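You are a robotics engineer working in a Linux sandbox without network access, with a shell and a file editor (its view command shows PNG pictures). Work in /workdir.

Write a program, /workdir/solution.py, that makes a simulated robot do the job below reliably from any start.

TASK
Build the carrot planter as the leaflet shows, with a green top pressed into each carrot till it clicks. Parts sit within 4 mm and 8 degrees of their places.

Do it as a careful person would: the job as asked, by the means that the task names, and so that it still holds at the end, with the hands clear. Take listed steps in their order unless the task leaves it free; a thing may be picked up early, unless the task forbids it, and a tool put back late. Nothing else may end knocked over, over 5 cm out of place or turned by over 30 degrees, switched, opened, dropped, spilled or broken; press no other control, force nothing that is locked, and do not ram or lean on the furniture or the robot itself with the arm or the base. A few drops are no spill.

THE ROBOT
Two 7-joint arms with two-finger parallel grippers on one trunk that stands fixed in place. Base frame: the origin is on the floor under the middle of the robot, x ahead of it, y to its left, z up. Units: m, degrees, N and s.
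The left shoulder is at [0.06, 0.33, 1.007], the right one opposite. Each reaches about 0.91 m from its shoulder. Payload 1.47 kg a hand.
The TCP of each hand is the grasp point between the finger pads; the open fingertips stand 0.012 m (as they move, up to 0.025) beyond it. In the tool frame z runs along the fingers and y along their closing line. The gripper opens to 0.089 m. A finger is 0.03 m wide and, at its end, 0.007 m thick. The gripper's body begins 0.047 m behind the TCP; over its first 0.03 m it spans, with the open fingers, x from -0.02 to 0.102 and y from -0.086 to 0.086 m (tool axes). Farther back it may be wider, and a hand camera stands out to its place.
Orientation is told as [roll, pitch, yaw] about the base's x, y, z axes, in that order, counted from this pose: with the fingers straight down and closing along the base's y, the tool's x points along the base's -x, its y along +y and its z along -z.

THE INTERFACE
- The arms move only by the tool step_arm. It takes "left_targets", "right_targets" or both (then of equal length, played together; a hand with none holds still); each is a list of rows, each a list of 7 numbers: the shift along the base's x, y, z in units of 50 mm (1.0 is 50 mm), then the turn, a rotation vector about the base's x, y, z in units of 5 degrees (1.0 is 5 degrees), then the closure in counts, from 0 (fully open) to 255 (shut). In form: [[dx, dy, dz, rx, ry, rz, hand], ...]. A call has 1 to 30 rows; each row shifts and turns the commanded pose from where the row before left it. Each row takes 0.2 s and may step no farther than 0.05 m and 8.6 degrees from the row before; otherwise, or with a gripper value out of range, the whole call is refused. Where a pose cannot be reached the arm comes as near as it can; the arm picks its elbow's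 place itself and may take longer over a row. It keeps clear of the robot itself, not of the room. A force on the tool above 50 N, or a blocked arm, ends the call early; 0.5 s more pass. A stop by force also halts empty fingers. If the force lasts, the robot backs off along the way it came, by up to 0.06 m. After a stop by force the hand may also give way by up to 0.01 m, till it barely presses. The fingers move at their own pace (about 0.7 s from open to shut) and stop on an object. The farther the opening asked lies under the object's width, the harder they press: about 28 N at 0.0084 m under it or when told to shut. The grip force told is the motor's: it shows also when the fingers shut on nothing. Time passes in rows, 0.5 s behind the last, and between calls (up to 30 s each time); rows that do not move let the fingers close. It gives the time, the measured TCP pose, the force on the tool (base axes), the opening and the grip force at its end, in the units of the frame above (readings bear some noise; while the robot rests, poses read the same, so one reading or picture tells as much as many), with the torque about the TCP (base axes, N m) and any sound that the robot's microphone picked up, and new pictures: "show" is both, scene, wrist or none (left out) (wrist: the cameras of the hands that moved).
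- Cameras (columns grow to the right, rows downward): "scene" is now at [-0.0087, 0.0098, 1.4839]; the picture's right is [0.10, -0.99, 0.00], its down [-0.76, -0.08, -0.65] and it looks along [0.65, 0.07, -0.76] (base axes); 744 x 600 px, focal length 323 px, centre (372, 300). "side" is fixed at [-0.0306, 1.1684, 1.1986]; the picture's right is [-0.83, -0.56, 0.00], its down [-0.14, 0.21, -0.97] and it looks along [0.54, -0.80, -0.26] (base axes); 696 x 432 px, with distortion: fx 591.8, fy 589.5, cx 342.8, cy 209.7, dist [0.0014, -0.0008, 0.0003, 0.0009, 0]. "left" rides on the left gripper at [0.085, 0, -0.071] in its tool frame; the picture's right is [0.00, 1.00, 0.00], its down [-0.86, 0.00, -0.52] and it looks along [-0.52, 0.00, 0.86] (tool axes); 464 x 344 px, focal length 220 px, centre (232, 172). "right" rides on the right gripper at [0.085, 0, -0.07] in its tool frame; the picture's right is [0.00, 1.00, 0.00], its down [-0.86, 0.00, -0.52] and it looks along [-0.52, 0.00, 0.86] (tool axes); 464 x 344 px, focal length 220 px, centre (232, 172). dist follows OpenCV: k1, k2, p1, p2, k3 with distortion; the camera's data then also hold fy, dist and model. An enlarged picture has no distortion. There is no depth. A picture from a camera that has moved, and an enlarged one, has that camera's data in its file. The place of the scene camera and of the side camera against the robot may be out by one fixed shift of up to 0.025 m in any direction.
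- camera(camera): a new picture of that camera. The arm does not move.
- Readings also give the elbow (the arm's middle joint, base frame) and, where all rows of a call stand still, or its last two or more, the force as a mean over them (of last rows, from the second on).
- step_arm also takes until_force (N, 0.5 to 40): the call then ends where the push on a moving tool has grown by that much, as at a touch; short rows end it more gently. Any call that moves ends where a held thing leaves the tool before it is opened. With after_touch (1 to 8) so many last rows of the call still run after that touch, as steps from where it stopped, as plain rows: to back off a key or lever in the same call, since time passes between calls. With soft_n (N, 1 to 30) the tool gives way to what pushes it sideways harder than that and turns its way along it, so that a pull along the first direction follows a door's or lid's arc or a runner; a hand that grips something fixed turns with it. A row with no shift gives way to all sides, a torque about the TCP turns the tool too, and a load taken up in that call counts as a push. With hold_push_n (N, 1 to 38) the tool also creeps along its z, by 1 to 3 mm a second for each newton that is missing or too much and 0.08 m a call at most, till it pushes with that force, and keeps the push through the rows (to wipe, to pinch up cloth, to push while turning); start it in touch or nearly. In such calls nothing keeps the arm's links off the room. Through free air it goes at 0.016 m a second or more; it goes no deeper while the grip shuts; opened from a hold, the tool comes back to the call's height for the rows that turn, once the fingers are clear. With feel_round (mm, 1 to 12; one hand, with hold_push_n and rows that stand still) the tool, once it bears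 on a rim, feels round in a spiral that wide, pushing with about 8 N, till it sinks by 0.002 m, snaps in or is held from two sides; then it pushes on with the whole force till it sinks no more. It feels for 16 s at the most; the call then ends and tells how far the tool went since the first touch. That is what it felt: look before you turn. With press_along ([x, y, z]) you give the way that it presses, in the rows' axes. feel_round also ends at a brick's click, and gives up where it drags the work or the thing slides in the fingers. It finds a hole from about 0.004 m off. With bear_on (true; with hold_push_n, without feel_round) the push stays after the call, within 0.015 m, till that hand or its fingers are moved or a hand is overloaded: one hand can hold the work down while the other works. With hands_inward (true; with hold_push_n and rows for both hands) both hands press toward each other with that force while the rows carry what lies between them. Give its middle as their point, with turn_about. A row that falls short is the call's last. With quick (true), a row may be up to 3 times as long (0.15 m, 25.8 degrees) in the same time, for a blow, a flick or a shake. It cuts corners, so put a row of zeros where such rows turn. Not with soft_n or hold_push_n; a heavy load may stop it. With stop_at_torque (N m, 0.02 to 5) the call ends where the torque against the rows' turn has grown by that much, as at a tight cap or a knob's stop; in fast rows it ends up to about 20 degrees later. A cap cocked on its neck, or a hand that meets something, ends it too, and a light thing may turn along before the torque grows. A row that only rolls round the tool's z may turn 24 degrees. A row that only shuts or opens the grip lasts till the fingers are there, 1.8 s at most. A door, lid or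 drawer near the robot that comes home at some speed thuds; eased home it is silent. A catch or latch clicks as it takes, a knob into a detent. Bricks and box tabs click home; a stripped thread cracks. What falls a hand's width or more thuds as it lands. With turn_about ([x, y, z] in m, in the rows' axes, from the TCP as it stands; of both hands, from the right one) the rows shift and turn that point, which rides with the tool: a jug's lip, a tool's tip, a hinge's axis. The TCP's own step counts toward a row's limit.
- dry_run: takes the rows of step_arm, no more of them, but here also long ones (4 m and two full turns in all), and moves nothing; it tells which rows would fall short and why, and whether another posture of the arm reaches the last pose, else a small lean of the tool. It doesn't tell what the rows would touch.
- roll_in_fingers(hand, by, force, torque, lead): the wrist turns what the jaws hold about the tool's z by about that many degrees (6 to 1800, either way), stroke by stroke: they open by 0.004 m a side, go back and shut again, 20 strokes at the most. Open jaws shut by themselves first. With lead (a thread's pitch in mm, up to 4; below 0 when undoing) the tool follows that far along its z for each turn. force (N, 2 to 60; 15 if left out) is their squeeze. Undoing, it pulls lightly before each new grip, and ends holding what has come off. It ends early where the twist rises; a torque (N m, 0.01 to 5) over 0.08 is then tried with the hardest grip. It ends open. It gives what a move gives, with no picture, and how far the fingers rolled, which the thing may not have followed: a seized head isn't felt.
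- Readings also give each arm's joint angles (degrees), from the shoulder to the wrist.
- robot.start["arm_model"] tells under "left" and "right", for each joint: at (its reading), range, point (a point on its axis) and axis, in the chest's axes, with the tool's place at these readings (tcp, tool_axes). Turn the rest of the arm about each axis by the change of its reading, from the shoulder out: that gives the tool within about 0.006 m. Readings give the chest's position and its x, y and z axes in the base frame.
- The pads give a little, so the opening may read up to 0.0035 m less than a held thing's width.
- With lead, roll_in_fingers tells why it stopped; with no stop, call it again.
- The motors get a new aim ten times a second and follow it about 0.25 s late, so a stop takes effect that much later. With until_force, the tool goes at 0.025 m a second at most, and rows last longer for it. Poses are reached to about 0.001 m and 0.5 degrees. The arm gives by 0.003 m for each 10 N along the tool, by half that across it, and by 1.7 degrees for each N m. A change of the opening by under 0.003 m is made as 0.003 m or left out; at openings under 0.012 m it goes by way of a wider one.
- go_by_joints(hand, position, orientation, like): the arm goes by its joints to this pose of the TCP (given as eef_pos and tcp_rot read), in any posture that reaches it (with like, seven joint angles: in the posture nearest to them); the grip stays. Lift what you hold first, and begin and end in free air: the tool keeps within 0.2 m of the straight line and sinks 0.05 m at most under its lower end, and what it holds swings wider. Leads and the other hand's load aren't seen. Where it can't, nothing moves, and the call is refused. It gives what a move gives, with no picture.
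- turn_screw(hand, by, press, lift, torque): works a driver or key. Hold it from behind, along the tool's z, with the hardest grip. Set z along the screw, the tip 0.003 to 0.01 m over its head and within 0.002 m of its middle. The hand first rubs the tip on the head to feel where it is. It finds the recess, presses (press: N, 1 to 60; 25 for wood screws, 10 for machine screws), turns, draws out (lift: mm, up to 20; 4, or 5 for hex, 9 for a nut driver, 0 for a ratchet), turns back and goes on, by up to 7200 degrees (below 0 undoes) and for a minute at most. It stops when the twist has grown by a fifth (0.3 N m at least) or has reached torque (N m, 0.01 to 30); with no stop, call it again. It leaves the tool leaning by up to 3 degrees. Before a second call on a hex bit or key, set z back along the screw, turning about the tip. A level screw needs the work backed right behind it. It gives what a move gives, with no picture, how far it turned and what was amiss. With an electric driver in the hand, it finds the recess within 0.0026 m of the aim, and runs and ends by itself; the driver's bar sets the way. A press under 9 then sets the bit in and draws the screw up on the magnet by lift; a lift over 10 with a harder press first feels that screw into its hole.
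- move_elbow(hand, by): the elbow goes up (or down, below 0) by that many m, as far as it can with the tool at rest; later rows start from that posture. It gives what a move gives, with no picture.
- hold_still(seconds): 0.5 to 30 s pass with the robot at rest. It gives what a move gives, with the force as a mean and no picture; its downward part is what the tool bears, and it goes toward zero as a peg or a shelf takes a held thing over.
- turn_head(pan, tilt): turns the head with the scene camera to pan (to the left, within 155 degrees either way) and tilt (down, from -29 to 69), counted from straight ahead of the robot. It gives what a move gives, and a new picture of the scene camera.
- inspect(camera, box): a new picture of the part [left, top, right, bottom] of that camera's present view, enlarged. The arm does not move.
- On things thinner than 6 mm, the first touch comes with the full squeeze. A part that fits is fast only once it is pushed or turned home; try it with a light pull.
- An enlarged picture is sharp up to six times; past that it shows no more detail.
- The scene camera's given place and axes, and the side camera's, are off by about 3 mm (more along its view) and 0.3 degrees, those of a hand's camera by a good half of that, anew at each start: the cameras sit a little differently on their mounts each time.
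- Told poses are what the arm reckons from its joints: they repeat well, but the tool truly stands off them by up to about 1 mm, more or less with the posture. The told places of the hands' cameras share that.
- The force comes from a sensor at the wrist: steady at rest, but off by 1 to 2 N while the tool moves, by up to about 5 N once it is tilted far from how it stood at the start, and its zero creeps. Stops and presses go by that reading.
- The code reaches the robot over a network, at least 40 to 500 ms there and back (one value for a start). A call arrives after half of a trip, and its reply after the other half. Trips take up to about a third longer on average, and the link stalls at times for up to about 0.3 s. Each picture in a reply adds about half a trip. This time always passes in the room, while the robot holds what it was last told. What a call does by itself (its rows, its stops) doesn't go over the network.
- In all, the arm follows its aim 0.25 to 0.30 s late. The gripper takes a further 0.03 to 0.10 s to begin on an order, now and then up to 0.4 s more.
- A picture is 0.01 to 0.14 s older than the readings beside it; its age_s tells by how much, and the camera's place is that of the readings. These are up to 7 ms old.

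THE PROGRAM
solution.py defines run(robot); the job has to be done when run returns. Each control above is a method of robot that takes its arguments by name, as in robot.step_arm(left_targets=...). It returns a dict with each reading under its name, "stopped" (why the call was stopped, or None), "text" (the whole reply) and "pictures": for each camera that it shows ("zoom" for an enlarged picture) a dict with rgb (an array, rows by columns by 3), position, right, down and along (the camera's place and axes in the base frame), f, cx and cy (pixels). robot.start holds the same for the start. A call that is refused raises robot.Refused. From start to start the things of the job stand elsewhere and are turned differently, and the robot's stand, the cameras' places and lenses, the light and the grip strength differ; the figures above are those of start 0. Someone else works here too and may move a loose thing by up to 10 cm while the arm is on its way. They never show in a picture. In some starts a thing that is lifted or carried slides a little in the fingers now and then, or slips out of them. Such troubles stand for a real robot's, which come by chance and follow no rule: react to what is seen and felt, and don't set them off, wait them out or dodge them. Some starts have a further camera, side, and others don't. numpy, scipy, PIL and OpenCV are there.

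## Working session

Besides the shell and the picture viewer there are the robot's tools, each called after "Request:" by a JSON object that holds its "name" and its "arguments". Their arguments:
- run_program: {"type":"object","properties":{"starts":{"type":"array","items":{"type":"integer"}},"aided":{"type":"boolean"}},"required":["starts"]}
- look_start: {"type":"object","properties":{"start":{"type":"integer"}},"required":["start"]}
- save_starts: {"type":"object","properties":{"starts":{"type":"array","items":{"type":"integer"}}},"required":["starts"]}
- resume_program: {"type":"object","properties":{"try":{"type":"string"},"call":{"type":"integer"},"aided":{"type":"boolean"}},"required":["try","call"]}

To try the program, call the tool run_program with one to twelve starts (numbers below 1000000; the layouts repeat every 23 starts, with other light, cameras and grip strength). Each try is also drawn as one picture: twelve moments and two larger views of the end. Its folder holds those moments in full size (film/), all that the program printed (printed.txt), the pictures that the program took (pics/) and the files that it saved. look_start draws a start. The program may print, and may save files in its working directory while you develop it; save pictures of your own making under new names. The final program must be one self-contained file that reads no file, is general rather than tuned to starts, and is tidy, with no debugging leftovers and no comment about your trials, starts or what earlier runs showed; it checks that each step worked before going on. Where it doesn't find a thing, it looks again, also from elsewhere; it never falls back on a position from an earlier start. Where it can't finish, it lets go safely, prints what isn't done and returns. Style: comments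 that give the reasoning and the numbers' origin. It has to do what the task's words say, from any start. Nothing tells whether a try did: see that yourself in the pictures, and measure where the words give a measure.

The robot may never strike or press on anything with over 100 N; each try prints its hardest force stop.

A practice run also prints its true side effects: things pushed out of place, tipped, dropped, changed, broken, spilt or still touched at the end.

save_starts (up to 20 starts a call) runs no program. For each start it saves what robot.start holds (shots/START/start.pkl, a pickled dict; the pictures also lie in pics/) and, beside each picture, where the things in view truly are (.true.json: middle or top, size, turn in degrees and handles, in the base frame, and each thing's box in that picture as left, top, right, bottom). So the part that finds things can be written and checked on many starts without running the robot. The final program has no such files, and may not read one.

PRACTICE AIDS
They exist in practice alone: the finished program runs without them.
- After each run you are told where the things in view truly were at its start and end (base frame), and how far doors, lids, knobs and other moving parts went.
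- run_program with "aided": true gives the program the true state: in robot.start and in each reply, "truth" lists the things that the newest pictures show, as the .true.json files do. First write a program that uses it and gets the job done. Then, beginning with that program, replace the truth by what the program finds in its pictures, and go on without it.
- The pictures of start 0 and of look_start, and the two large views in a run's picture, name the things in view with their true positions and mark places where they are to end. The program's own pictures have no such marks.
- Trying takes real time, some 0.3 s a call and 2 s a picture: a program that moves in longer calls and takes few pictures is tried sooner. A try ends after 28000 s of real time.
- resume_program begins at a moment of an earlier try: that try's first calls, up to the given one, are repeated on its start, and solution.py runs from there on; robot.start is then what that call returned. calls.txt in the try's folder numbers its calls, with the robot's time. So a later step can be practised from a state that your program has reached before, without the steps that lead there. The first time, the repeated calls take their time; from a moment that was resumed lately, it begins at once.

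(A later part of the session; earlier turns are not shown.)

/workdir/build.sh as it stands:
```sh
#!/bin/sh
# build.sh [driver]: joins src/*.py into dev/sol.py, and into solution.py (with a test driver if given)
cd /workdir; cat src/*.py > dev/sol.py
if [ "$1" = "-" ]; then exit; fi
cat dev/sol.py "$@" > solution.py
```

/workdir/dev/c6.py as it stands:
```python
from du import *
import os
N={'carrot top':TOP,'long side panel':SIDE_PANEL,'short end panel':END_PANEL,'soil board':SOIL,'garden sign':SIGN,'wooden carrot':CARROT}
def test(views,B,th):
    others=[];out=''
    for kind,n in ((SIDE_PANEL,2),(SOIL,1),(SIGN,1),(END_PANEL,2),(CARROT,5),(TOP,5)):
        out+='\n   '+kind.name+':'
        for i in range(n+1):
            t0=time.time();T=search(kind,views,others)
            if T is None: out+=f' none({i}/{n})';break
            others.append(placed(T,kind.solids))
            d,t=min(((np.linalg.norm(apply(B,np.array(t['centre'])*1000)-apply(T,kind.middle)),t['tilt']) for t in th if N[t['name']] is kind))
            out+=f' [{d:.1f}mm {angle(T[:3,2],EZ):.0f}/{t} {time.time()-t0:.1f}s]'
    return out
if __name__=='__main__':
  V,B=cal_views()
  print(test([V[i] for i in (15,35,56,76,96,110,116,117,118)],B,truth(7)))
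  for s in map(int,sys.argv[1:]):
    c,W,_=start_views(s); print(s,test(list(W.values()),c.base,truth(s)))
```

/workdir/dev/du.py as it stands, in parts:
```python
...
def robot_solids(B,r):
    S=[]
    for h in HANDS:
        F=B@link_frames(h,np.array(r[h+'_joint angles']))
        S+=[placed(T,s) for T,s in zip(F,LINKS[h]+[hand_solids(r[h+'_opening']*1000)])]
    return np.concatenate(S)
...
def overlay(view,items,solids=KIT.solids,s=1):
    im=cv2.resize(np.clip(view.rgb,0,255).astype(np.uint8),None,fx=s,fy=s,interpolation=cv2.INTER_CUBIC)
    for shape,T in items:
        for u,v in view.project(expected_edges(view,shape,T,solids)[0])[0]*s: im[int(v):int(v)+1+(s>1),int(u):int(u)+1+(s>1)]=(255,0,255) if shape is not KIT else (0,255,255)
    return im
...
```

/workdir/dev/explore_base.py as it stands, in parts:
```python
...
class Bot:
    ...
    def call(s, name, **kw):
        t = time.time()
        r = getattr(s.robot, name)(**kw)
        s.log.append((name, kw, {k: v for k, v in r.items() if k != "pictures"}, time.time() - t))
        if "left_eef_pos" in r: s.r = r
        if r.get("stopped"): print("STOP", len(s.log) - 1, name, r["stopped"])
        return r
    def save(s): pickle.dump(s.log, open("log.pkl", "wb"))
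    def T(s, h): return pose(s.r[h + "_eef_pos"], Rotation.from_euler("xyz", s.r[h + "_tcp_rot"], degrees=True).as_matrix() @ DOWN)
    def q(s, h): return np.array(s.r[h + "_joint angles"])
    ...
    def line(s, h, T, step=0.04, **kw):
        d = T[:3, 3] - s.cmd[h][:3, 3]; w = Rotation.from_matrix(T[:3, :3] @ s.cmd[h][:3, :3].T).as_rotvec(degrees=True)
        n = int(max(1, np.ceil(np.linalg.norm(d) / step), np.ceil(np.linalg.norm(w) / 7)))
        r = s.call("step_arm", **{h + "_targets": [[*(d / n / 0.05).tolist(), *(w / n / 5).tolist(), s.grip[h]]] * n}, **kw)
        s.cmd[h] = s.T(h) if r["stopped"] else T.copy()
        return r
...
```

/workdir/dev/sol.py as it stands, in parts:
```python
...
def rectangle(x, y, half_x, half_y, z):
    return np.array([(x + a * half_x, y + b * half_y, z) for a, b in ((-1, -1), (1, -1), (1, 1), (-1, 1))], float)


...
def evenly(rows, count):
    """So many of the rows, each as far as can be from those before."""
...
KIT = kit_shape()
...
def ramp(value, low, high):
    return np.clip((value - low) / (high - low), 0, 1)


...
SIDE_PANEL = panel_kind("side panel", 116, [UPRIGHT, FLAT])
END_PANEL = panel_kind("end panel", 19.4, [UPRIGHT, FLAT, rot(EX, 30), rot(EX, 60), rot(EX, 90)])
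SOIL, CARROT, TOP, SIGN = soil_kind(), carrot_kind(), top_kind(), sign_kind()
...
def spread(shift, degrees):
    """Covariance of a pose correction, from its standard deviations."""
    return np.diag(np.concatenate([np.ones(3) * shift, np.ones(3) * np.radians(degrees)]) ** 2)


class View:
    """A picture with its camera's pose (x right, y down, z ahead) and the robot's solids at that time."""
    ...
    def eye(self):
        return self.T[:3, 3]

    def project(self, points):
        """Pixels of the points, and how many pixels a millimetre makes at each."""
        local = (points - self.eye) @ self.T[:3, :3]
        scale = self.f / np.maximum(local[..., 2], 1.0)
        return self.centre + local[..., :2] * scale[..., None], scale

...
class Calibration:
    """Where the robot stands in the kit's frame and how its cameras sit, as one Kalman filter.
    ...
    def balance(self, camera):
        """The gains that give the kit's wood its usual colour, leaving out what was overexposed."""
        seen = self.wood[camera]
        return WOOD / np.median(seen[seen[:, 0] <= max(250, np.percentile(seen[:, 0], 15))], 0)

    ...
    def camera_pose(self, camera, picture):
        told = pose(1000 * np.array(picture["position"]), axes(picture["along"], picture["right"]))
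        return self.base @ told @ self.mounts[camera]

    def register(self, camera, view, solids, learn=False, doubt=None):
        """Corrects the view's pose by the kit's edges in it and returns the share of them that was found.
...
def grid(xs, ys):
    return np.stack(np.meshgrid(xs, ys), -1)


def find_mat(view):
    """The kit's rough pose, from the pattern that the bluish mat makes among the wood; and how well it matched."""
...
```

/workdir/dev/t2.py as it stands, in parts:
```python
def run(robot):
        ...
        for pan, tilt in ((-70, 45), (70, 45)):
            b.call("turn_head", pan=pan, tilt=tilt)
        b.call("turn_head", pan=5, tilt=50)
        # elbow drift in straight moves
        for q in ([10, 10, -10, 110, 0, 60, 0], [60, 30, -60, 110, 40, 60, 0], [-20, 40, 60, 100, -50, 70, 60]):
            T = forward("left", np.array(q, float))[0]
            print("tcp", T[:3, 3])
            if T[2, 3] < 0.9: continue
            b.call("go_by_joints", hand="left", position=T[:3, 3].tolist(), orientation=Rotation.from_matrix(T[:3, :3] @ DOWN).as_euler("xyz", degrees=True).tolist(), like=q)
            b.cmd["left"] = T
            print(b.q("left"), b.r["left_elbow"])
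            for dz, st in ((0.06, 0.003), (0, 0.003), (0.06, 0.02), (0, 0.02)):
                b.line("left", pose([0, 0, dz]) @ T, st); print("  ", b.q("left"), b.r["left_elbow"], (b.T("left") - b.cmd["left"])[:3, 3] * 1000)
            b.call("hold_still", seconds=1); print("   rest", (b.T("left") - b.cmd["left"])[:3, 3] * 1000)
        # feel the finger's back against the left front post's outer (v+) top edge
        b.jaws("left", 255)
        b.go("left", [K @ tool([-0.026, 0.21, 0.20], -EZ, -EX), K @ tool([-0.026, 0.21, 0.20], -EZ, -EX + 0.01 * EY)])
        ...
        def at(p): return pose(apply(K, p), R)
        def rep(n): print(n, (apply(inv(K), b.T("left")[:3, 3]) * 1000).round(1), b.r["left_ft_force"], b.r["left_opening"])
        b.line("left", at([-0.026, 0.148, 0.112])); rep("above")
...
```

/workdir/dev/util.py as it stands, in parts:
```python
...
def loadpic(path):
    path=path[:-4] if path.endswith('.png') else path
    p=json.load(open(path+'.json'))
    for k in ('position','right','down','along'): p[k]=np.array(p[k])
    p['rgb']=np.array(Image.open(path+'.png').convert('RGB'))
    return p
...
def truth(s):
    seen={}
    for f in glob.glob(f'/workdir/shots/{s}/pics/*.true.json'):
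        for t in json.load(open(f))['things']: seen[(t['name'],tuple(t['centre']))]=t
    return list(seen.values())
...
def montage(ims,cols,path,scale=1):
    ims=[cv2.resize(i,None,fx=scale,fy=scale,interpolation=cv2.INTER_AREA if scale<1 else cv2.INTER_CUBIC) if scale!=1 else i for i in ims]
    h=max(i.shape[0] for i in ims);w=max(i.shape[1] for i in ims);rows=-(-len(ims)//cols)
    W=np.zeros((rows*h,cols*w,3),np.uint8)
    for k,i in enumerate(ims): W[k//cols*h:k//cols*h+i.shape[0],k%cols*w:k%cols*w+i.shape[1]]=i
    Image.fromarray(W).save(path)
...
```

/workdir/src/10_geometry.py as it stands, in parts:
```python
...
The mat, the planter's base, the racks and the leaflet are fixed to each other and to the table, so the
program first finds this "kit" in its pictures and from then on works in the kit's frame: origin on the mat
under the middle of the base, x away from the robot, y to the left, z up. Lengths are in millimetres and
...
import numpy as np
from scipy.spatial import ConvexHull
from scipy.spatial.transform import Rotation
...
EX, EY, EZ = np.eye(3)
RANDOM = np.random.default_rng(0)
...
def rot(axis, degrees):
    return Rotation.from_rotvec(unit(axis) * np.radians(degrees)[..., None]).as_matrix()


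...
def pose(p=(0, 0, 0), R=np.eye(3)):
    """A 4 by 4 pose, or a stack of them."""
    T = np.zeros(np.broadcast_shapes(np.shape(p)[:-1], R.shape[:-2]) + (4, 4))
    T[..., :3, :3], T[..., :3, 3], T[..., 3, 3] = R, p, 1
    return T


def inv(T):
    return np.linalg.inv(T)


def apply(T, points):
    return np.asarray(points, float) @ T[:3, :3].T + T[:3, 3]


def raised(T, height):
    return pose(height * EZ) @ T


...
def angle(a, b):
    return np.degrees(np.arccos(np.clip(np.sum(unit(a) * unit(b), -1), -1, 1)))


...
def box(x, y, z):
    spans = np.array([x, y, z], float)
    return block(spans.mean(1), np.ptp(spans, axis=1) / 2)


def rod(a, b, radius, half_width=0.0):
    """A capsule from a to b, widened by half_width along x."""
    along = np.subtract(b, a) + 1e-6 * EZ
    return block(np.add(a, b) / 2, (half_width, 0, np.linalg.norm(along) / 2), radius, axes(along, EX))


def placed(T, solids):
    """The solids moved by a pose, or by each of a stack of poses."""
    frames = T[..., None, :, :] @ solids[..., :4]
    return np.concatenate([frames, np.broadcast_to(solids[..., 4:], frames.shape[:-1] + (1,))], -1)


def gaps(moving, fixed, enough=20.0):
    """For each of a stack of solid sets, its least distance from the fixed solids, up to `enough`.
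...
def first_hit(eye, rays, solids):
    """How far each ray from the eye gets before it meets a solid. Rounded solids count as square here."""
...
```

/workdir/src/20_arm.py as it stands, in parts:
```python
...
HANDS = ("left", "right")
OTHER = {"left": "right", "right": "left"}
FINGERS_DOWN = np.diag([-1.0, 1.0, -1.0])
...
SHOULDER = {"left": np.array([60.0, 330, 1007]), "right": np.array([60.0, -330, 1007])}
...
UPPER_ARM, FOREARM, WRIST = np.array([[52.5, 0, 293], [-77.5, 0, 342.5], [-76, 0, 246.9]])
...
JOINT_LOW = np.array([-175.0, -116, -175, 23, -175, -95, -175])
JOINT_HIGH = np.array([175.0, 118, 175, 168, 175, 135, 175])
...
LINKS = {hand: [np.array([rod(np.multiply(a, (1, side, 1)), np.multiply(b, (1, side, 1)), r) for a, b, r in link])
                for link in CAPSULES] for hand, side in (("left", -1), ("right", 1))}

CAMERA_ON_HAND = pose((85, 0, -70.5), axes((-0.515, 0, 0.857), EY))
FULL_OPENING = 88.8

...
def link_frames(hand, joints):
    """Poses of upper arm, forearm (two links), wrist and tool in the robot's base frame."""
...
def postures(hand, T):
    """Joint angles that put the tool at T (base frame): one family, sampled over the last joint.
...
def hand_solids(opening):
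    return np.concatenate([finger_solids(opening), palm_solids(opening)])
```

```bash
cd /workdir && cat >> src/20_arm.py <<'E'
def arm_solids(hand, frames):
    return np.concatenate([placed(frame, link) for frame, link in zip(frames, LINKS[hand])], -3)


def stretch(hand, T):
    """For tool poses in the base frame, the least distance of the wrist from the shoulder (649 at full stretch)."""
    line = T[..., :3, 3] - WRIST[2] * T[..., :3, 2] - SHOULDER[hand]
    along = np.sum(line * T[..., :3, 2], -1)
    return np.hypot(along, np.sqrt(np.sum(line ** 2, -1) - along ** 2 + 1e-6) + WRIST[0])


E
python - <<'E'
s=open('/workdir/src/20_arm.py').read()
s=s.replace('''
CAMERA_ON_HAND =''','''# The deck, the mast with the head, and the columns that the shoulders stand on.
TRUNK = np.array([box((-400, 175), (-450, 450), (0, 745)), rod((-70, 0, 750), (-70, 0, 1480), 95)])
COLUMN = {hand: rod(at - 260 * EZ, at, 80)[None] for hand, at in SHOULDER.items()}

CAMERA_ON_HAND =''')
open('/workdir/src/20_arm.py','w').write(s)
E
cat > src/50_rig.py <<'E'
# ----------------------------------------------------------------------------------------------------------
# Moving and looking
# ----------------------------------------------------------------------------------------------------------

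class Setback(Exception):
    """Something went wrong that a fresh look and another try may mend."""


class Part:
    """One part: its pose T (None while unknown), and its place in the planter once it is built in."""

    def __init__(self, kind):
        self.kind, self.T, self.place = kind, None, None

    @property
    def solids(self):
        return placed(self.T, self.kind.solids)

    @property
    def middle(self):
        return apply(self.T, self.kind.middle)


class Rig:
    """The robot among the parts. All poses that go in and out are in the kit's frame."""

    def __init__(self, robot, parts):
        self.robot, self.readings, self.parts = robot, robot.start, parts
        self.calibration = Calibration()
        self.closure = dict.fromkeys(HANDS, 0)
        # For a hand that holds a part: the part, and its pose in the tool's frame.
        self.held = {}
        self.replies = ""

    def call(self, control, **arguments):
        try:
            reply = getattr(self.robot, control)(**arguments)
        except self.robot.Refused as refusal:
            raise Setback(f"{control} was refused: {refusal}") from None
        if "left_eef_pos" in reply:
            self.readings = reply
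            self.replies += reply["text"]
            for hand, (part, seat) in self.held.items():
                part.T = self.tool(hand) @ seat
        return reply

    def tool(self, hand):
        R = Rotation.from_euler("xyz", self.readings[hand + "_tcp_rot"], degrees=True).as_matrix() @ FINGERS_DOWN
        return self.calibration.base @ pose(1000 * np.array(self.readings[hand + "_eef_pos"]), R)

    def joints(self, hand):
        return np.array(self.readings[hand + "_joint angles"], float)

    def opening(self, hand):
        return 1000 * self.readings[hand + "_opening"]

    def force(self, hand):
        return self.calibration.base[:3, :3] @ self.readings[hand + "_ft_force"]

    def frames(self, hand, joints):
        return self.calibration.base @ link_frames(hand, joints)

    def body(self, hand, joints=None):
        """The solids of an arm with its hand, as it stands or at the given joint angles."""
        frames = self.frames(hand, self.joints(hand) if joints is None else joints)
        return np.concatenate([arm_solids(hand, frames), placed(self.calibration.base, COLUMN[hand]),
                               placed(self.tool(hand) if joints is None else frames[4],
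                                      hand_solids(self.opening(hand)))])

    def others(self, *left_out):
        return [part.solids for part in self.parts if part.T is not None and part not in left_out]

    def scenery(self, *left_out):
        """All solids but the arms and the given parts."""
        return np.concatenate([KIT.solids, ROOM, placed(self.calibration.base, TRUNK), *self.others(*left_out)])

    def clearance(self, hand, joints, obstacles, carried=None):
        """How far the arm, and the solids that it carries, stay from the obstacles and from the arm itself."""
        frames = self.frames(hand, joints)
        links = arm_solids(hand, frames)
        column = np.broadcast_to(placed(self.calibration.base, COLUMN[hand]), links[:, :1].shape)
        inner = placed(inv(frames[4]), np.concatenate([column, links[:, :7]], 1))
        least = np.minimum(gaps(links, obstacles, 50) - 10, gaps(inner, hand_solids(60), 40))
        if carried is not None:
            least = np.minimum(least, gaps(placed(frames[4], carried), obstacles, 30))
        return least

    def posture(self, hand, way, obstacles, near):
        """The cheapest joint angles for a row of tool poses that are to be passed in straight lines, and the cost."""
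        chain, cost = [], 0.0
        for T in way:
            family = postures(hand, inv(self.calibration.base) @ T)
            if not len(family):
                return None, np.inf
            if chain:
                jumps = np.linalg.norm(chain[-1][:, None] - family, axis=2)
                cost = cost + np.where(jumps.min(1) > 60, np.inf, (jumps.min(1) / 30) ** 2)
                chain.append(family[jumps.argmin(1)])
            else:
                chain.append(evenly(family, 50))
        chain = np.array(chain)
        spare = np.minimum(chain - JOINT_LOW, JOINT_HIGH - chain).min(0)
        clear = self.clearance(hand, chain.reshape(-1, 7), obstacles).reshape(len(way), -1).min(0)
        elbow = link_frames(hand, chain[0])[1][:, 2, 3] - SHOULDER[hand][2]
        cost = (cost + 3 * np.sum(ramp(spare, 22, 0) ** 2, 1) + np.where(clear < 5, np.inf, 4 * ramp(clear, 35, 5))
                + 2 * ramp(elbow, 150, -100) + np.linalg.norm(chain[0] - near, axis=1) / 120)
        return chain[:, cost.argmin()], cost.min()

    def route(self, hand, goal):
        """Joint angles to pass on the way to the goal: the shortest free path through ever more random stops."""
        part, seat = self.held.get(hand, (None, None))
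        obstacles = np.concatenate([self.scenery(part), self.body(OTHER[hand])])
        carried = np.concatenate([hand_solids(self.opening(hand))] + ([placed(seat, part.kind.solids)] if part else []))
        ends = np.array([self.joints(hand), goal])
        at_ends, tools = self.clearance(hand, ends, obstacles, carried), self.frames(hand, ends)[4]

        def free(joints):
            # The ends may be tight; away from them the margin grows.
            margin = np.min(at_ends - 2 + 0.5 * np.abs(joints[:, None] - ends).max(2), 1).clip(max=22)
            x, y, z = self.frames(hand, joints)[4][:, :3, 3].T
            # A part is carried low and over the table, so that it comes to no harm if it should slip.
            low = (x > min(-230, tools[:, 0, 3].min() - 8)) & (np.abs(y) < 600) & (z < tools[:, 2, 3].max() + 110)
            return (self.clearance(hand, joints, obstacles, carried) >= margin) & (low | (part is None))

        def stop(scatter):
            share = np.clip(RANDOM.uniform(-0.2, 1.2), 0, 1)
            joints = ends[0] + share * (ends[1] - ends[0]) + RANDOM.normal(0, scatter, 7)
            T = self.frames(hand, joints)[4]
            T[:3, 3] = (tools[0] + share * (tools[1] - tools[0]))[:3, 3] + RANDOM.normal(0, 2 * scatter, 3)
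            family = postures(hand, inv(self.calibration.base) @ raised(T, RANDOM.uniform(0, 100 + 2 * scatter)))
            return family[np.argsort(np.linalg.norm(family - joints, axis=1))[:1]]

        stops, passable = ends, {}
        for scatter in (3, 10, 20, 35, 50, 70):
            lengths = np.linalg.norm(stops[:, None] - stops, axis=2)
            lengths += 25 + lengths ** 2 / 500
            while len(passable) < 8 * len(stops):
                for (i, j), verdict in passable.items():
                    lengths[i, j] = lengths[j, i] = lengths[i, j] * verdict
                previous, path = dijkstra(lengths, indices=1, return_predecessors=True)[1], [0]
                while previous[path[-1]] >= 0:
                    path.append(previous[path[-1]])
                if len(path) == 1:
                    break
                for i, j in itertools.pairwise(path):
                    if (i, j) not in passable:
                        line = np.linspace(stops[i], stops[j], int(np.abs(stops[i] - stops[j]).max() / 2) + 3)
                        passable[i, j] = free(line[2::6]).all() and free(line).all()
                    if not passable[i, j]:
                        break
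                else:
                    return stops[path[1:]]
            more = np.vstack([ends] + [stop(scatter) for _ in range(40)])
            stops = np.vstack([stops, more[2:][free(more)[2:]]])
        return None

    def swing(self, hand, goal):
        """Goes straight in the joints, in parts short enough for go_by_joints to accept their bulge."""
        start = self.joints(hand)
        tools = link_frames(hand, np.linspace(start, goal, 9))[4]
        points = tools[:, :3, 3]
        if (np.linalg.norm(points - np.linspace(points[0], points[-1], 9), axis=1).max() > 150
                or points[:, 2].min() < points[::8, 2].min() - 35):
            self.swing(hand, (start + goal) / 2)
            return self.swing(hand, goal)
        euler = Rotation.from_matrix(tools[-1, :3, :3] @ FINGERS_DOWN).as_euler("xyz", degrees=True)
        reply = self.call("go_by_joints", hand=hand, position=(points[-1] / 1000).tolist(),
                          orientation=euler.tolist(), like=goal.tolist())
        if reply["stopped"]:
            raise Setback(f"the {hand} arm was stopped: {reply['stopped']}")

    def travel(self, hand, goal):
        """Goes to the joint angles through free air. The other arm makes way if it has to."""
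        path = self.route(hand, goal)
        if path is None and OTHER[hand] not in self.held:
            self.rest(OTHER[hand])
            path = self.route(hand, goal)
        if path is None:
            raise Setback(f"the {hand} arm finds no free way")
        for joints in path:
            self.swing(hand, joints)

    def rest(self, hand):
        """Draws a hand back in front of its shoulder, fingers down; the wall leaves the right one less room."""
        spot = (330, 430, 1120) if hand == "left" else (340, -300, 1150)
        obstacles = np.concatenate([self.scenery(), self.body(OTHER[hand])])
        options = [self.posture(hand, [self.calibration.base @ pose(spot, rot(EZ, yaw) @ FINGERS_DOWN)], obstacles,
                                self.joints(hand)) for yaw in (0, -90, 180)]
        joints, cost = min(options, key=lambda option: option[1])
        path = self.route(hand, joints[0]) if cost < np.inf else None
        for joints in [] if path is None else path:
            self.swing(hand, joints)

    def make_room(self, hand, chain):
        """Takes the other arm away if it stands near any of the postures that this one is about to take."""
        if self.clearance(hand, chain, self.body(OTHER[hand]), hand_solids(FULL_OPENING)).min() < 29:
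            self.rest(OTHER[hand])

    def glide(self, hand, T, pace=20.0, **options):
        """Moves the tool straight to T, by `pace` in each row of 0.2 s. Tells whether it got there unstopped."""
        shift, now = T[:3, 3] - self.tool(hand)[:3, 3], self.tool(hand)[:3, :3]
        turn = Rotation.from_matrix(T[:3, :3] @ now.T).as_rotvec(degrees=True)
        count = int(max(np.linalg.norm(shift) / pace, np.linalg.norm(turn) / min(pace, 6))) + 1
        row = (np.array([shift / 50, turn / 5]) @ self.calibration.base[:3, :3] / count).ravel().tolist()
        for rows in np.array_split(np.arange(count), -(-count // 30)):
            if self.call("step_arm", **{hand + "_targets": [row + [self.closure[hand]]] * len(rows)},
                         **options)["stopped"]:
                return False
        return True

    def jaws(self, hand, opening):
        self.closure[hand] = int(round(255 * np.clip(1 - opening / FULL_OPENING, 0, 1)))
        self.call("step_arm", **{hand + "_targets": [[0] * 6 + [self.closure[hand]]]})

    def view(self, camera, picture):
        return View(picture, self.calibration.camera_pose(camera, picture),
                    np.concatenate([self.body(hand) for hand in HANDS]), self.calibration.balance(camera))

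    def outlook(self, camera):
        """A view from where the camera is now, good for its geometry only: the picture in it is an old one."""
        view = self.view(camera, self.lenses[camera])
        if camera in HANDS:
            view.T = self.tool(camera) @ CAMERA_ON_HAND @ self.calibration.mounts[camera]
        return view

    def photograph(self, camera, points=None, learn=False):
        """A new view, registered on the kit; enlarged about the points, if any are given."""
        if points is None:
            picture = self.call("camera", camera=camera)["pictures"][camera]
        else:
            outlook = self.outlook(camera)
            pixels, scale = outlook.project(points)
            # Some of the surroundings come along, for their edges tell where the camera is.
            margin = 35 * np.median(scale)
            low, high = (np.clip(corner, 0, outlook.size) for corner in (pixels.min(0) - margin, pixels.max(0) + margin))
            half = outlook.size / 2 * max(1 / 6, *((high - low) / outlook.size))
            centre = np.clip((low + high) / 2, half, outlook.size - half)
            corners = np.round([*(centre - half), *(centre + half)]).astype(int).tolist()
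            picture = self.call("inspect", camera=camera, box=corners)["pictures"]["zoom"]
        view = self.view(camera, picture)
        self.calibration.register(camera, view, self.scenery(), learn)
        return view

    def aim_camera(self, hand, points, distance, dislike, left_out=()):
        """Brings a hand's camera to where it sees the points, from a direction with little `dislike`."""
        turns = grid(np.arange(0, 360, 12), np.arange(5, 76, 10)).reshape(-1, 2)
        R = rot(EZ, turns[:, 0]) @ rot(EY, turns[:, 1])
        target, outward, scenery = points.mean(0), R[:, :, 2], self.scenery(*left_out)
        obstacles = np.concatenate([scenery, self.body(OTHER[hand])])
        blocked = np.mean([first_hit(point, outward, obstacles) < distance for point in points], 0)
        # The points are to show above the picture's middle, since the fingers cover its lower part.
        R = R[:, None] @ rot(EZ, np.arange(0, 360, 30)) @ rot(EX, 180 - 12)
        tools = (pose(target + distance * outward[:, None], R) @ inv(CAMERA_ON_HAND)).reshape(-1, 4, 4)
        costs = np.repeat(dislike(outward) + 12 * blocked, R.shape[1]) + RANDOM.random(len(tools))
        costs += 20 * ramp(stretch(hand, inv(self.calibration.base) @ tools), 560, 660) + 20 * (tools[:, 2, 2] > 0.2)
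        obstacles, order = np.concatenate([self.scenery(), self.body(OTHER[hand])]), np.argsort(costs)[:500]
        order = order[gaps(placed(tools[order], hand_solids(FULL_OPENING)), obstacles, 40) > 35]
        best, least = None, np.inf
        for i in order[:40]:
            chain, cost = self.posture(hand, [tools[i]], obstacles, self.joints(hand))
            if cost + costs[i] < least:
                best, least = chain[0], cost + costs[i]
        path = None if best is None else self.route(hand, best)
        for joints in [] if path is None else path:
            self.swing(hand, joints)


E
sed -i 's/^from scipy.spatial import ConvexHull/from scipy.sparse.csgraph import dijkstra\nfrom scipy.spatial import ConvexHull/' src/10_geometry.py
sed -i 's/        self.replies = ""/        self.replies, self.lenses = "", dict(robot.start["pictures"])/' src/50_rig.py
python - <<'E'
import pickle
L=pickle.load(open('/workdir/runs/005_start7/log.pkl','rb'))
for l in L:
    if l[0]=='step_arm' and l[2]['stopped']: print(l[2]['text']);break
print([l for l in L if l[0]=='go_by_joints'][0][2]['text'][-400:])
print([l for l in L if l[0]=='camera'][0][2])
print([l for l in L if l[0]=='inspect'][0][2]['text'])
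E
```

```text
t: 73.3
left_eef_pos: [0.6004, 0.1748, 0.8542]
left_tcp_rot: [0.1, 0.0, 0.2]
left_ft_force: [-0.2, 0.6, 0.1]
left_moment: [-0.1, -0.04, 0.0]
left_opening: 0.0
left_gripper_force: 23.0
left_joint angles: [-17.5, 30.3, 39.0, 102.8, -23.0, 55.1, -148.7]
left_elbow: [0.2452, 0.3529, 1.2391]
right_eef_pos: [0.3999, -0.25, 1.0]
right_tcp_rot: [-0.1, 0.1, -179.8]
right_ft_force: [-0.2, 0.1, -0.1]
right_moment: [0.0, -0.02, 0.01]
right_opening: 0.0887
right_gripper_force: 0.0
right_joint angles: [3.5, -25.1, 8.3, 135.5, 3.9, 69.3, 9.5]
right_elbow: [-0.018, -0.3268, 1.2938]
left joints allow a turn about the tool's z of: [40.0, -360.0]
chest position: [0.0, -0.0001, 1.007]
chest axes: [[1.0, 0.0, 0.0], [0.0, 1.0, 0.0], [0.0, 0.0, 1.0]]
head pan, tilt: [4.9, 50.1]
hardest press of base, trunk or arm so far: 47 N
stops so far: 1
stopped in row 17 (left hand): the force on the tool changed by as much as was asked; the commanded pose now lies on the row's line, as far along as the tool got
3786, -0.1002, 1.1026]
right_tcp_rot: [0.0, 0.0, 0.0]
right_ft_force: [0.0, 0.2, -0.2]
right_moment: [-0.02, 0.0, 0.0]
right_opening: 0.0887
right_gripper_force: 0.0
right_joint angles: [48.0, -16.4, -10.1, 111.3, -2.9, 84.9, -141.4]
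right_elbow: [0.045, -0.3612, 1.303]
chest position: [0.0, -0.0001, 1.007]
chest axes: [[1.0, 0.0, 0.0], [0.0, 1.0, 0.0], [0.0, 0.0, 1.0]]
head pan, tilt: [9.3, 51.4]
{'stopped': None, 'text': 'taken', 'taken': '', 'truth': [{'name': 'long side panel', 'centre': [0.536, 0.027, 0.775], 'size': [0.232, 0.006, 0.054], 'yaw': -90.0, 'tilt': 0, 'foot_top_z': [0.748, 0.802]}, {'name': 'short end panel', 'centre': [0.497, 0.277, 0.775], 'size': [0.039, 0.006, 0.054], 'yaw': -90.0, 'tilt': 0, 'foot_top_z': [0.748, 0.802]}, {'name': 'long side panel', 'centre': [0.49, 0.027, 0.775], 'size': [0.232, 0.006, 0.054], 'yaw': -90.0, 'tilt': 0, 'foot_top_z': [0.748, 0.802]}, {'name': 'short end panel', 'centre': [0.497, 0.357, 0.775], 'size': [0.039, 0.006, 0.054], 'yaw': -90.0, 'tilt': 0, 'foot_top_z': [0.748, 0.802]}, {'name': 'soil board', 'centre': [0.426, 0.027, 0.764], 'size': [0.258, 0.058, 0.008], 'yaw': -90.0, 'tilt': 0, 'foot_top_z': [0.76, 0.768]}, {'name': 'wooden carrot', 'centre': [0.691, 0.461, 0.752], 'size': [0.029, 0.029, 0.1], 'yaw': 67.0, 'tilt': 85, 'foot_top_z': [0.73, 0.775]}, {'name': 'wooden carrot', 'centre': [0.541, 0.331, 0.76], 'size': [0.029, 0.029, 0.1], 'yaw': 18.0, 'tilt': 85, 'foot_top_z': [0.738, 0.782]}, {'name': 'wooden carrot', 'centre': [0.801, 0.311, 0.752], 'size': [0.029, 0.029, 0.1], 'yaw': -51.0, 'tilt': 85, 'foot_top_z': [0.728, 0.776]}, {'name': 'wooden carrot', 'centre': [0.408, 0.26, 0.76], 'size': [0.029, 0.029, 0.1], 'yaw': -12.0, 'tilt': 85, 'foot_top_z': [0.738, 0.783]}, {'name': 'wooden carrot', 'centre': [0.529, 0.452, 0.757], 'size': [0.029, 0.029, 0.1], 'yaw': -10.0, 'tilt': 74, 'foot_top_z': [0.727, 0.787]}, {'name': 'garden sign', 'centre': [0.673, -0.263, 0.811], 'size': [0.072, 0.01, 0.127], 'yaw': -90.0, 'tilt': 0, 'foot_top_z':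 [0.748, 0.875]}, {'name': 'carrot top', 'centre': [0.624, -0.215, 0.754], 'size': [0.032, 0.014, 0.06], 'yaw': -154.0, 'tilt': 93, 'foot_top_z': [0.744, 0.763]}, {'name': 'carrot top', 'centre': [0.63, -0.261, 0.754], 'size': [0.032, 0.014, 0.06], 'yaw': 51.0, 'tilt': 93, 'foot_top_z': [0.744, 0.763]}, {'name': 'carrot top', 'centre': [0.75, -0.266, 0.746], 'size': [0.032, 0.014, 0.06], 'yaw': 105.0, 'tilt': 93, 'foot_top_z': [0.736, 0.755]}, {'name': 'carrot top', 'centre': [0.709, -0.324, 0.754], 'size': [0.032, 0.014, 0.06], 'yaw': -4.0, 'tilt': 93, 'foot_top_z': [0.744, 0.764]}, {'name': 'carrot top', 'centre': [0.481, -0.265, 0.754], 'size': [0.032, 0.014, 0.06], 'yaw': 180.0, 'tilt': 93, 'foot_top_z': [0.744, 0.763]}]}
4.13 times; it has an f, cx and cy of its own
```

```bash
cd /workdir && cat > src/55_find.py <<'E'
# ----------------------------------------------------------------------------------------------------------
# Finding the kit and the parts
# ----------------------------------------------------------------------------------------------------------

# Spots on the table for each hand to look at, and from where: every corner is seen from two sides.
VANTAGES = {"left": [((-60, 110, 30), (-0.4, 0.1, 1)), ((90, 320, 20), (-0.1, -0.3, 1)),
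                     ((40, 400, 20), (-0.1, 0.6, 1)), ((-130, 340, 20), (-0.3, 0.3, 1))],
            "right": [((-60, -90, 30), (-0.4, -0.1, 1)), ((50, -270, 30), (-0.1, 0.55, 1)),
                      ((50, -320, 30), (-0.1, -0.45, 1)), ((-120, -290, 20), (-0.3, 0, 1))]}


def find_kit(rig):
    """Fixes the kit's frame from the scene camera, turning the head until it shows the mat."""
    for pan, tilt in ((0, 50), (-25, 50), (25, 50), (0, 35)):
        rig.calibration = Calibration()
        picture = rig.lenses["scene"] = rig.call("turn_head", pan=pan, tilt=tilt)["pictures"]["scene"]
        rig.calibration.base = inv(find_mat(rig.view("scene", picture))[0]) @ rig.calibration.base
        if rig.calibration.register("scene", rig.view("scene", picture), rig.scenery(), True, spread(7, 0.6)) > 0.65:
            for hand in HANDS:
                rig.photograph(hand, learn=True)
            return True
    return False


def scene_views(rig, learn=False):
    """The table's left, middle and right, enlarged."""
    return [rig.photograph("scene", rectangle(-30, y, 180, 110, 30), learn) for y in (370, 0, -330)]


def survey(rig, hands=HANDS):
    """Views of the whole table from many sides, which also teach the calibration."""
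    views = []
    for hand in hands:
        rig.rest(OTHER[hand])
        for spot, side in VANTAGES[hand]:
            rig.aim_camera(hand, np.array([spot], float), 270, lambda outward: angle(outward, side) / 5)
            views.append(rig.photograph(hand, learn=True))
    rig.rest(hands[-1])
    return views + scene_views(rig, learn=True)


E
cat > dev/drv_common.py <<'E'


# ---- development driver
import pickle, time, traceback
np.set_printoptions(precision=2, suppress=True, linewidth=200)
LOG = []
_call = Rig.call
def call(self, control, **kw):
    t = time.time()
    r = _call(self, control, **kw)
    LOG.append((control, kw, {k: v for k, v in r.items() if k != "pictures"}, time.time() - t))
    if r.get("stopped") and "as much as was asked" not in r["stopped"]: print("STOP", len(LOG), control, r["stopped"])
    known = ("t:", "left", "right", "chest", "head pan", "stops so", "stopped", "hardest")
    extra = [l for l in r["text"].split("\n") if not l.startswith(known)] if "left_eef_pos" in r else []
    if extra: print("   TEXT", len(LOG), extra)
    return r
Rig.call = call
VIEWS = []
_photo = Rig.photograph
def photograph(self, camera, *a, **k):
    v = _photo(self, camera, *a, **k)
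    v.number = len(LOG)
    VIEWS.append(dict(n=len(LOG), camera=camera, T=v.T, robot_solids=v.robot_solids, balance=self.calibration.balance(camera), base=self.calibration.base.copy(), mounts=dict(self.calibration.mounts),
                      parts=[(p.kind.name, p.T) for p in self.parts], tools={h: self.tool(h) for h in HANDS}))
    return v
Rig.photograph = photograph
def save():
    pickle.dump((LOG, VIEWS), open("log.pkl", "wb"))
    print("calls", len(LOG), "real in calls", round(sum(l[3] for l in LOG)), "cpu", round(time.process_time()))
def make_parts():
    parts = []
    for kind, homes in ((SIDE_PANEL, [(-92, 0, 0), (-138, 0, 0)]), (END_PANEL, [(-130, 250, 0), (-130, 330, 0)]), (SOIL, [(-202.3, 0, 12)]), (CARROT, [None] * 5), (TOP, [None] * 5), (SIGN, [(45, -290, 0)])):
        for h in homes:
            parts.append(Part(kind)); parts[-1].T = None if h is None else pose(h)
    return parts
E
cat > dev/d1.py <<'E'
def run(robot):
    rig = Rig(robot, make_parts())
    try:
        print(find_kit(rig))
        survey(rig)
        print(rig.readings["t"], np.sqrt(np.diag(rig.calibration.covariance)).reshape(4, 6) * [1, 1, 1, 57, 57, 57])
    finally:
        save()
E
./build.sh dev/drv_common.py dev/d1.py
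```

```text
(no output)
```

Request:
{"name": "run_program", "arguments": {"starts": [2,9], "aided": true}}

```text
start 2: the program ran to its end; ended at 38 s after 27 calls; force stops 0; side effects: none; picture: runs/007_start2/film.png
truly, at the start (base frame, m): long side panel middle [0.624, 0.126, 0.775], turned -87.0 degrees; short end panel middle [0.572, 0.374, 0.775], turned -87.0 degrees; long side panel middle [0.578, 0.124, 0.775], turned -87.0 degrees; short end panel middle [0.568, 0.454, 0.775], turned -87.0 degrees; soil board middle [0.514, 0.12, 0.764], turned -87.0 degrees; wooden carrot middle [0.464, 0.29, 0.76], turned 48.0 degrees; wooden carrot middle [0.469, 0.416, 0.76], turned -85.0 degrees; wooden carrot middle [0.483, 0.476, 0.76], turned -122.0 degrees; wooden carrot middle [0.61, 0.376, 0.76], turned 165.0 degrees; wooden carrot middle [0.603, 0.65, 0.752], turned 80.0 degrees; garden sign middle [0.776, -0.156, 0.811], turned -87.0 degrees; carrot top middle [0.828, -0.144, 0.75], turned -119.0 degrees; carrot top middle [0.589, -0.203, 0.754], turned -14.0 degrees; carrot top middle [0.857, -0.215, 0.746], turned 123.0 degrees; carrot top middle [0.725, -0.217, 0.754], turned 166.0 degrees; carrot top middle [0.581, -0.136, 0.754], turned -20.0 degrees
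truly, at the end (base frame, m): long side panel middle [0.624, 0.126, 0.775], turned -87.0 degrees; short end panel middle [0.572, 0.374, 0.775], turned -87.0 degrees; long side panel middle [0.578, 0.124, 0.775], turned -87.0 degrees; short end panel middle [0.568, 0.454, 0.775], turned -87.0 degrees; soil board middle [0.514, 0.12, 0.764], turned -87.0 degrees; wooden carrot middle [0.464, 0.29, 0.76], turned 48.0 degrees; wooden carrot middle [0.469, 0.416, 0.76], turned -85.0 degrees; wooden carrot middle [0.483, 0.476, 0.76], turned -122.0 degrees; wooden carrot middle [0.61, 0.376, 0.76], turned 165.0 degrees; wooden carrot middle [0.603, 0.65, 0.752], turned 80.0 degrees; garden sign middle [0.776, -0.156, 0.811], turned -87.0 degrees; carrot top middle [0.828, -0.144, 0.75], turned -119.0 degrees; carrot top middle [0.589, -0.203, 0.754], turned -14.0 degrees; carrot top middle [0.857, -0.215, 0.746], turned 123.0 degrees; carrot top middle [0.725, -0.217, 0.754], turned 166.0 degrees; carrot top middle [0.581, -0.136, 0.754], turned -20.0 degrees
True
36.9 [[0.3  0.24 0.67 0.02 0.03 0.05]
 [1.35 1.11 0.87 0.06 0.08 0.05]
 [0.42 0.53 0.66 0.06 0.06 0.06]
 [0.36 0.45 0.67 0.06 0.05 0.06]]
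calls 27 real in calls 21 cpu 3

start 9: the program ran to its end; ended at 31 s after 26 calls; force stops 0; side effects: none; picture: runs/007_start9/film.png
truly, at the start (base frame, m): long side panel middle [0.608, -0.093, 0.775], turned -96.0 degrees; short end panel middle [0.596, 0.159, 0.775], turned -96.0 degrees; long side panel middle [0.563, -0.088, 0.775], turned -96.0 degrees; short end panel middle [0.604, 0.239, 0.775], turned -96.0 degrees; soil board middle [0.499, -0.082, 0.764], turned -96.0 degrees; wooden carrot middle [0.56, 0.286, 0.76], turned -157.0 degrees; wooden carrot middle [0.631, 0.222, 0.76], turned 12.0 degrees; wooden carrot middle [0.482, 0.148, 0.76], turned 104.0 degrees; wooden carrot middle [0.666, 0.179, 0.76], turned -12.0 degrees; wooden carrot middle [0.654, 0.386, 0.752], turned 120.0 degrees; garden sign middle [0.715, -0.396, 0.811], turned -96.0 degrees; carrot top middle [0.63, -0.342, 0.78], turned -96.0 degrees; carrot top middle [0.671, -0.407, 0.754], turned -165.0 degrees; carrot top middle [0.618, -0.461, 0.78], turned -96.0 degrees; carrot top middle [0.765, -0.351, 0.751], turned 143.0 degrees; carrot top middle [0.67, -0.454, 0.754], turned -54.0 degrees
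truly, at the end (base frame, m): long side panel middle [0.608, -0.093, 0.775], turned -96.0 degrees; short end panel middle [0.596, 0.159, 0.775], turned -96.0 degrees; long side panel middle [0.563, -0.088, 0.775], turned -96.0 degrees; short end panel middle [0.604, 0.239, 0.775], turned -96.0 degrees; soil board middle [0.499, -0.082, 0.764], turned -96.0 degrees; wooden carrot middle [0.56, 0.286, 0.76], turned -157.0 degrees; wooden carrot middle [0.631, 0.222, 0.76], turned 12.0 degrees; wooden carrot middle [0.482, 0.148, 0.76], turned 104.0 degrees; wooden carrot middle [0.666, 0.179, 0.76], turned -12.0 degrees; wooden carrot middle [0.654, 0.386, 0.752], turned 120.0 degrees; garden sign middle [0.715, -0.396, 0.811], turned -96.0 degrees; carrot top middle [0.63, -0.342, 0.78], turned -96.0 degrees; carrot top middle [0.671, -0.407, 0.754], turned -165.0 degrees; carrot top middle [0.618, -0.461, 0.78], turned -96.0 degrees; carrot top middle [0.765, -0.351, 0.751], turned 143.0 degrees; carrot top middle [0.67, -0.454, 0.754], turned -54.0 degrees
True
30.2 [[0.3  0.25 0.65 0.02 0.03 0.05]
 [1.15 0.9  0.75 0.05 0.07 0.05]
 [0.4  0.52 0.67 0.06 0.06 0.06]
 [0.37 0.53 0.65 0.07 0.05 0.06]]
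calls 26 real in calls 17 cpu 3
```

```bash
cd /workdir/dev && cat >> du.py <<'E'
KINDS={k.name:k for k in (SIDE_PANEL,END_PANEL,SOIL,CARROT,TOP,SIGN)}
NAMES={'carrot top':TOP,'long side panel':SIDE_PANEL,'short end panel':END_PANEL,'soil board':SOIL,'garden sign':SIGN,'wooden carrot':CARROT}
def rundir(r): return sorted(glob.glob(f'/workdir/runs/{r}' if '_' in r else f'/workdir/runs/{r}_*'))[0]
def load_run(r): return pickle.load(open(rundir(r)+'/log.pkl','rb'))
def run_view(r,d):
    import io
    f=glob.glob(rundir(r)+f"/pics/{d['n']:03d}_*.png")
    p=d.get('picture') or loadpic(f[0])
    if isinstance(p['rgb'],bytes): p=dict(p,rgb=cv2.imdecode(np.frombuffer(p['rgb'],np.uint8),1)[...,::-1])
    v=View(p,d['T'],d['robot_solids'],d['balance']); v.d=d; return v
def label(im,t):
    im=np.ascontiguousarray(im); cv2.putText(im,str(t),(4,16),0,0.55,(255,0,0),2); return im
def small(v,items=(),w=464):
    return label(cv2.resize(overlay(v,items),(w,w*3//4),interpolation=cv2.INTER_AREA),v.d['n'])
E
ls ../runs/007_start2/pics | grep png | tr '\n' ' '; cat > c7.py <<'E'
from c6 import *
for r in sys.argv[1:]:
    L,D=load_run(r); V=[run_view(r,d) for d in D]
    s=int(r.split('start')[1])%23
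    print(r,test(V[2:],D[-1]['base'],truth(s)))
montage([small(v,[(KIT,np.eye(4))],400) for v in V[1:]],4,'/workdir/pics/m1.png')
E
python c7.py 007_start9 007_start2
```

```text
000_left.png 000_right.png 000_scene.png 000_side.png 001_scene.png 002_left.png 003_right.png 007_left.png 009_left.png 012_left.png 014_left.png 018_right.png 022_right.png 024_right.png 027_right.png 031_zoom.png 032_zoom.png 033_zoom.png Traceback (most recent call last):
  File "/workdir/dev/c7.py", line 3, in <module>
    L,D=load_run(r); V=[run_view(r,d) for d in D]
                        ~~~~~~~~^^^^^
  File "/workdir/dev/du.py", line 40, in run_view
    p=d.get('picture') or loadpic(f[0])
                                  ~^^^
IndexError: list index out of range
```

```bash
cd /workdir/dev && cat ../runs/007_start2/calls.txt | tr '\n' ';'; python -c "
from du import *
L,D=load_run('007_start2')
for i,l in enumerate(L): print(i+1,l[0],l[2].get('t'),l[1].get('hand'),np.array(l[1].get('like',[])).round(), (np.array(l[2][l[1]['hand']+'_joint angles'])-l[1]['like']).round() if 'like' in l[1] else '')
"
```

```text
1 1.3 s turn_head;2 2.2 s camera;3 2.6 s camera;4 5.0 s go_by_joints;5 7.2 s go_by_joints;6 7.5 s camera;7 11.0 s go_by_joints;8 11.2 s camera;9 13.2 s go_by_joints;10 13.4 s camera;11 16.2 s go_by_joints;12 16.4 s camera;13 19.1 s go_by_joints;14 21.4 s go_by_joints;15 21.7 s camera;16 24.2 s go_by_joints;17 26.3 s go_by_joints;18 26.5 s camera;19 28.6 s go_by_joints;20 28.8 s camera;21 31.8 s go_by_joints;22 32.0 s camera;23 34.6 s go_by_joints;24 36.9 s go_by_joints;25 37.2 s inspect;26 37.6 s inspect;27 38.0 s inspect;1 turn_head 1.3 None [] 
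2 camera None None [] 
3 camera None None [] 
4 go_by_joints 5.0 right [  5. -35.   0. 118.   0.  97. -84.] [-0. -0.  0.  0.  0. -0. -0.]
5 go_by_joints 7.2 left [ 105.  -49.  -92.  112.  -40.   55. -106.] [-0. -0.  0. -0. -0.  0. -0.]
6 camera None None [] 
7 go_by_joints 11.0 left [ 129.  -39. -123.   94.  -53.   48.    7.] [-1. -1.  2. -0. -2.  1.  1.]
8 camera None None [] 
9 go_by_joints 13.2 left [ 103.  -46. -118.   92.  -18.   48.   37.] [-1. -1.  1. -0. -1.  0.  1.]
10 camera None None [] 
11 go_by_joints 16.2 left [ 114.   18. -133.  142.   35.   34.   34.] [-4.  1.  4. -0.  3.  1. -2.]
12 camera None None [] 
13 go_by_joints 19.1 left [  71.   66. -142.  119.   39.  115.   18.] [ 0.  0. -0.  0. -0. -0.  0.]
14 go_by_joints 21.4 right [  17.   23.    9.   97.   14.   44. -123.] [ 1.  0. -1. -0.  0.  1.  0.]
15 camera None None [] 
16 go_by_joints 24.2 right [ 40.  32. -20.  91.  10.  45. -62.] [-2. -0.  2.  0. -2. -0.  1.]
17 go_by_joints 26.3 right [ 63.  42. -49.  87.   6.  45.  -1.] [ 0.  0. -1. -0.  1.  0. -1.]
18 camera None None [] 
19 go_by_joints 28.6 right [ 31.  24. -30. 103.  48.  37.  -9.] [ 0.  0. -0. -0.  0.  0.  0.]
20 camera None None [] 
21 go_by_joints 31.8 right [ 28.  17.  14. 110. 133. -44. -79.] [ 1. -0. -1.  0.  0.  0.  0.]
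22 camera None None [] 
23 go_by_joints 34.6 right [ 10.  -9.  11. 114.  69.  27. -85.] [ 1.  0. -1.  0. -0. -0.  0.]
24 go_by_joints 36.9 right [ -9. -36.   9. 118.   6.  98. -91.] [ 2. -0. -1.  0. -1. -0.  1.]
25 inspect None None [] 
26 inspect None None [] 
27 inspect None None [] 
```

```bash
cd /workdir/dev && df -h /workdir | tail -1 && python - <<'E'
s=open('du.py').read()
a=s.index('def load_run');b=s.index('def label')
s=s[:a]+'''def load_run(r):
    L,D=pickle.load(open(rundir(r)+'/log.pkl','rb'))
    fs=sorted([f for f in glob.glob(rundir(r)+'/pics/*.png') if '/000_' not in f],key=lambda f:int(f.split('/')[-1].split('_')[0]))
    ns=[i+1 for i,l in enumerate(L) if l[0] in('turn_head','camera','inspect')]
    for d in D:
        if 'picture' not in d: d['file']=fs[ns.index(d['n'])]
    return L,D
def run_view(d):
    p=d.get('picture') or loadpic(d['file'])
    if isinstance(p['rgb'],bytes): p=dict(p,rgb=cv2.imdecode(np.frombuffer(p['rgb'],np.uint8),1)[...,::-1])
    v=View(p,d['T'],d['robot_solids'],d['balance']); v.d=d; return v
'''+s[b:]
open('du.py','w').write(s)
s=open('drv_common.py').read()
s=s.replace('''    LOG.append((control''','''    for p in (r.get("pictures") or {}).values(): LAST[0] = p
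    LOG.append((control''').replace('LOG = []','LOG = []; LAST = [None]')
s=s.replace('''camera=camera, T=v.T,''','''camera=camera, T=v.T, picture=dict(LAST[0], rgb=cv2.imencode(".jpg", np.asarray(LAST[0]["rgb"], np.uint8)[..., ::-1], [cv2.IMWRITE_JPEG_QUALITY, 96, cv2.IMWRITE_JPEG_SAMPLING_FACTOR, cv2.IMWRITE_JPEG_SAMPLING_FACTOR_444])[1].tobytes()),''')
open('drv_common.py','w').write(s)
E
sed -i 's/run_view(r,d)/run_view(d)/' c7.py; python c7.py 007_start9 007_start2
```

```text
/dev/vda        252G  1.6G   80G   2% /
007_start9 
   side panel: [0.6mm 0/0 3.4s] [0.7mm 3/0 3.0s] [433.7mm 79/0 2.9s]
   soil board: [0.5mm 0/0 3.4s] none(1/1)
   sign: none(0/1)
   end panel: none(0/2)
   carrot: [1.3mm 86/85 2.3s] [0.7mm 85/85 2.4s] [0.5mm 86/85 2.5s] [1.2mm 85/85 2.3s] [1.2mm 86/85 2.2s] none(5/5)
   top: [0.6mm 92/93 2.7s] [0.8mm 93/93 2.7s] [0.4mm 102/101 2.8s] [0.6mm 0/0 2.4s] [0.4mm 0/0 2.4s] none(5/5)
007_start2 
   side panel: [0.4mm 1/0 2.9s] none(1/2)
   soil board: [0.8mm 0/0 3.0s] none(1/1)
   sign: none(0/1)
   end panel: none(0/2)
   carrot: [0.1mm 85/85 2.1s] [0.7mm 86/85 2.2s] [1.2mm 88/86 2.2s] [0.5mm 86/86 2.4s] [1.6mm 86/85 2.2s] none(5/5)
   top: [1.1mm 93/93 2.5s] [0.8mm 93/93 2.6s] [1.2mm 93/93 2.6s] [1.3mm 81/82 2.7s] [0.5mm 94/93 2.5s] none(5/5)
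```

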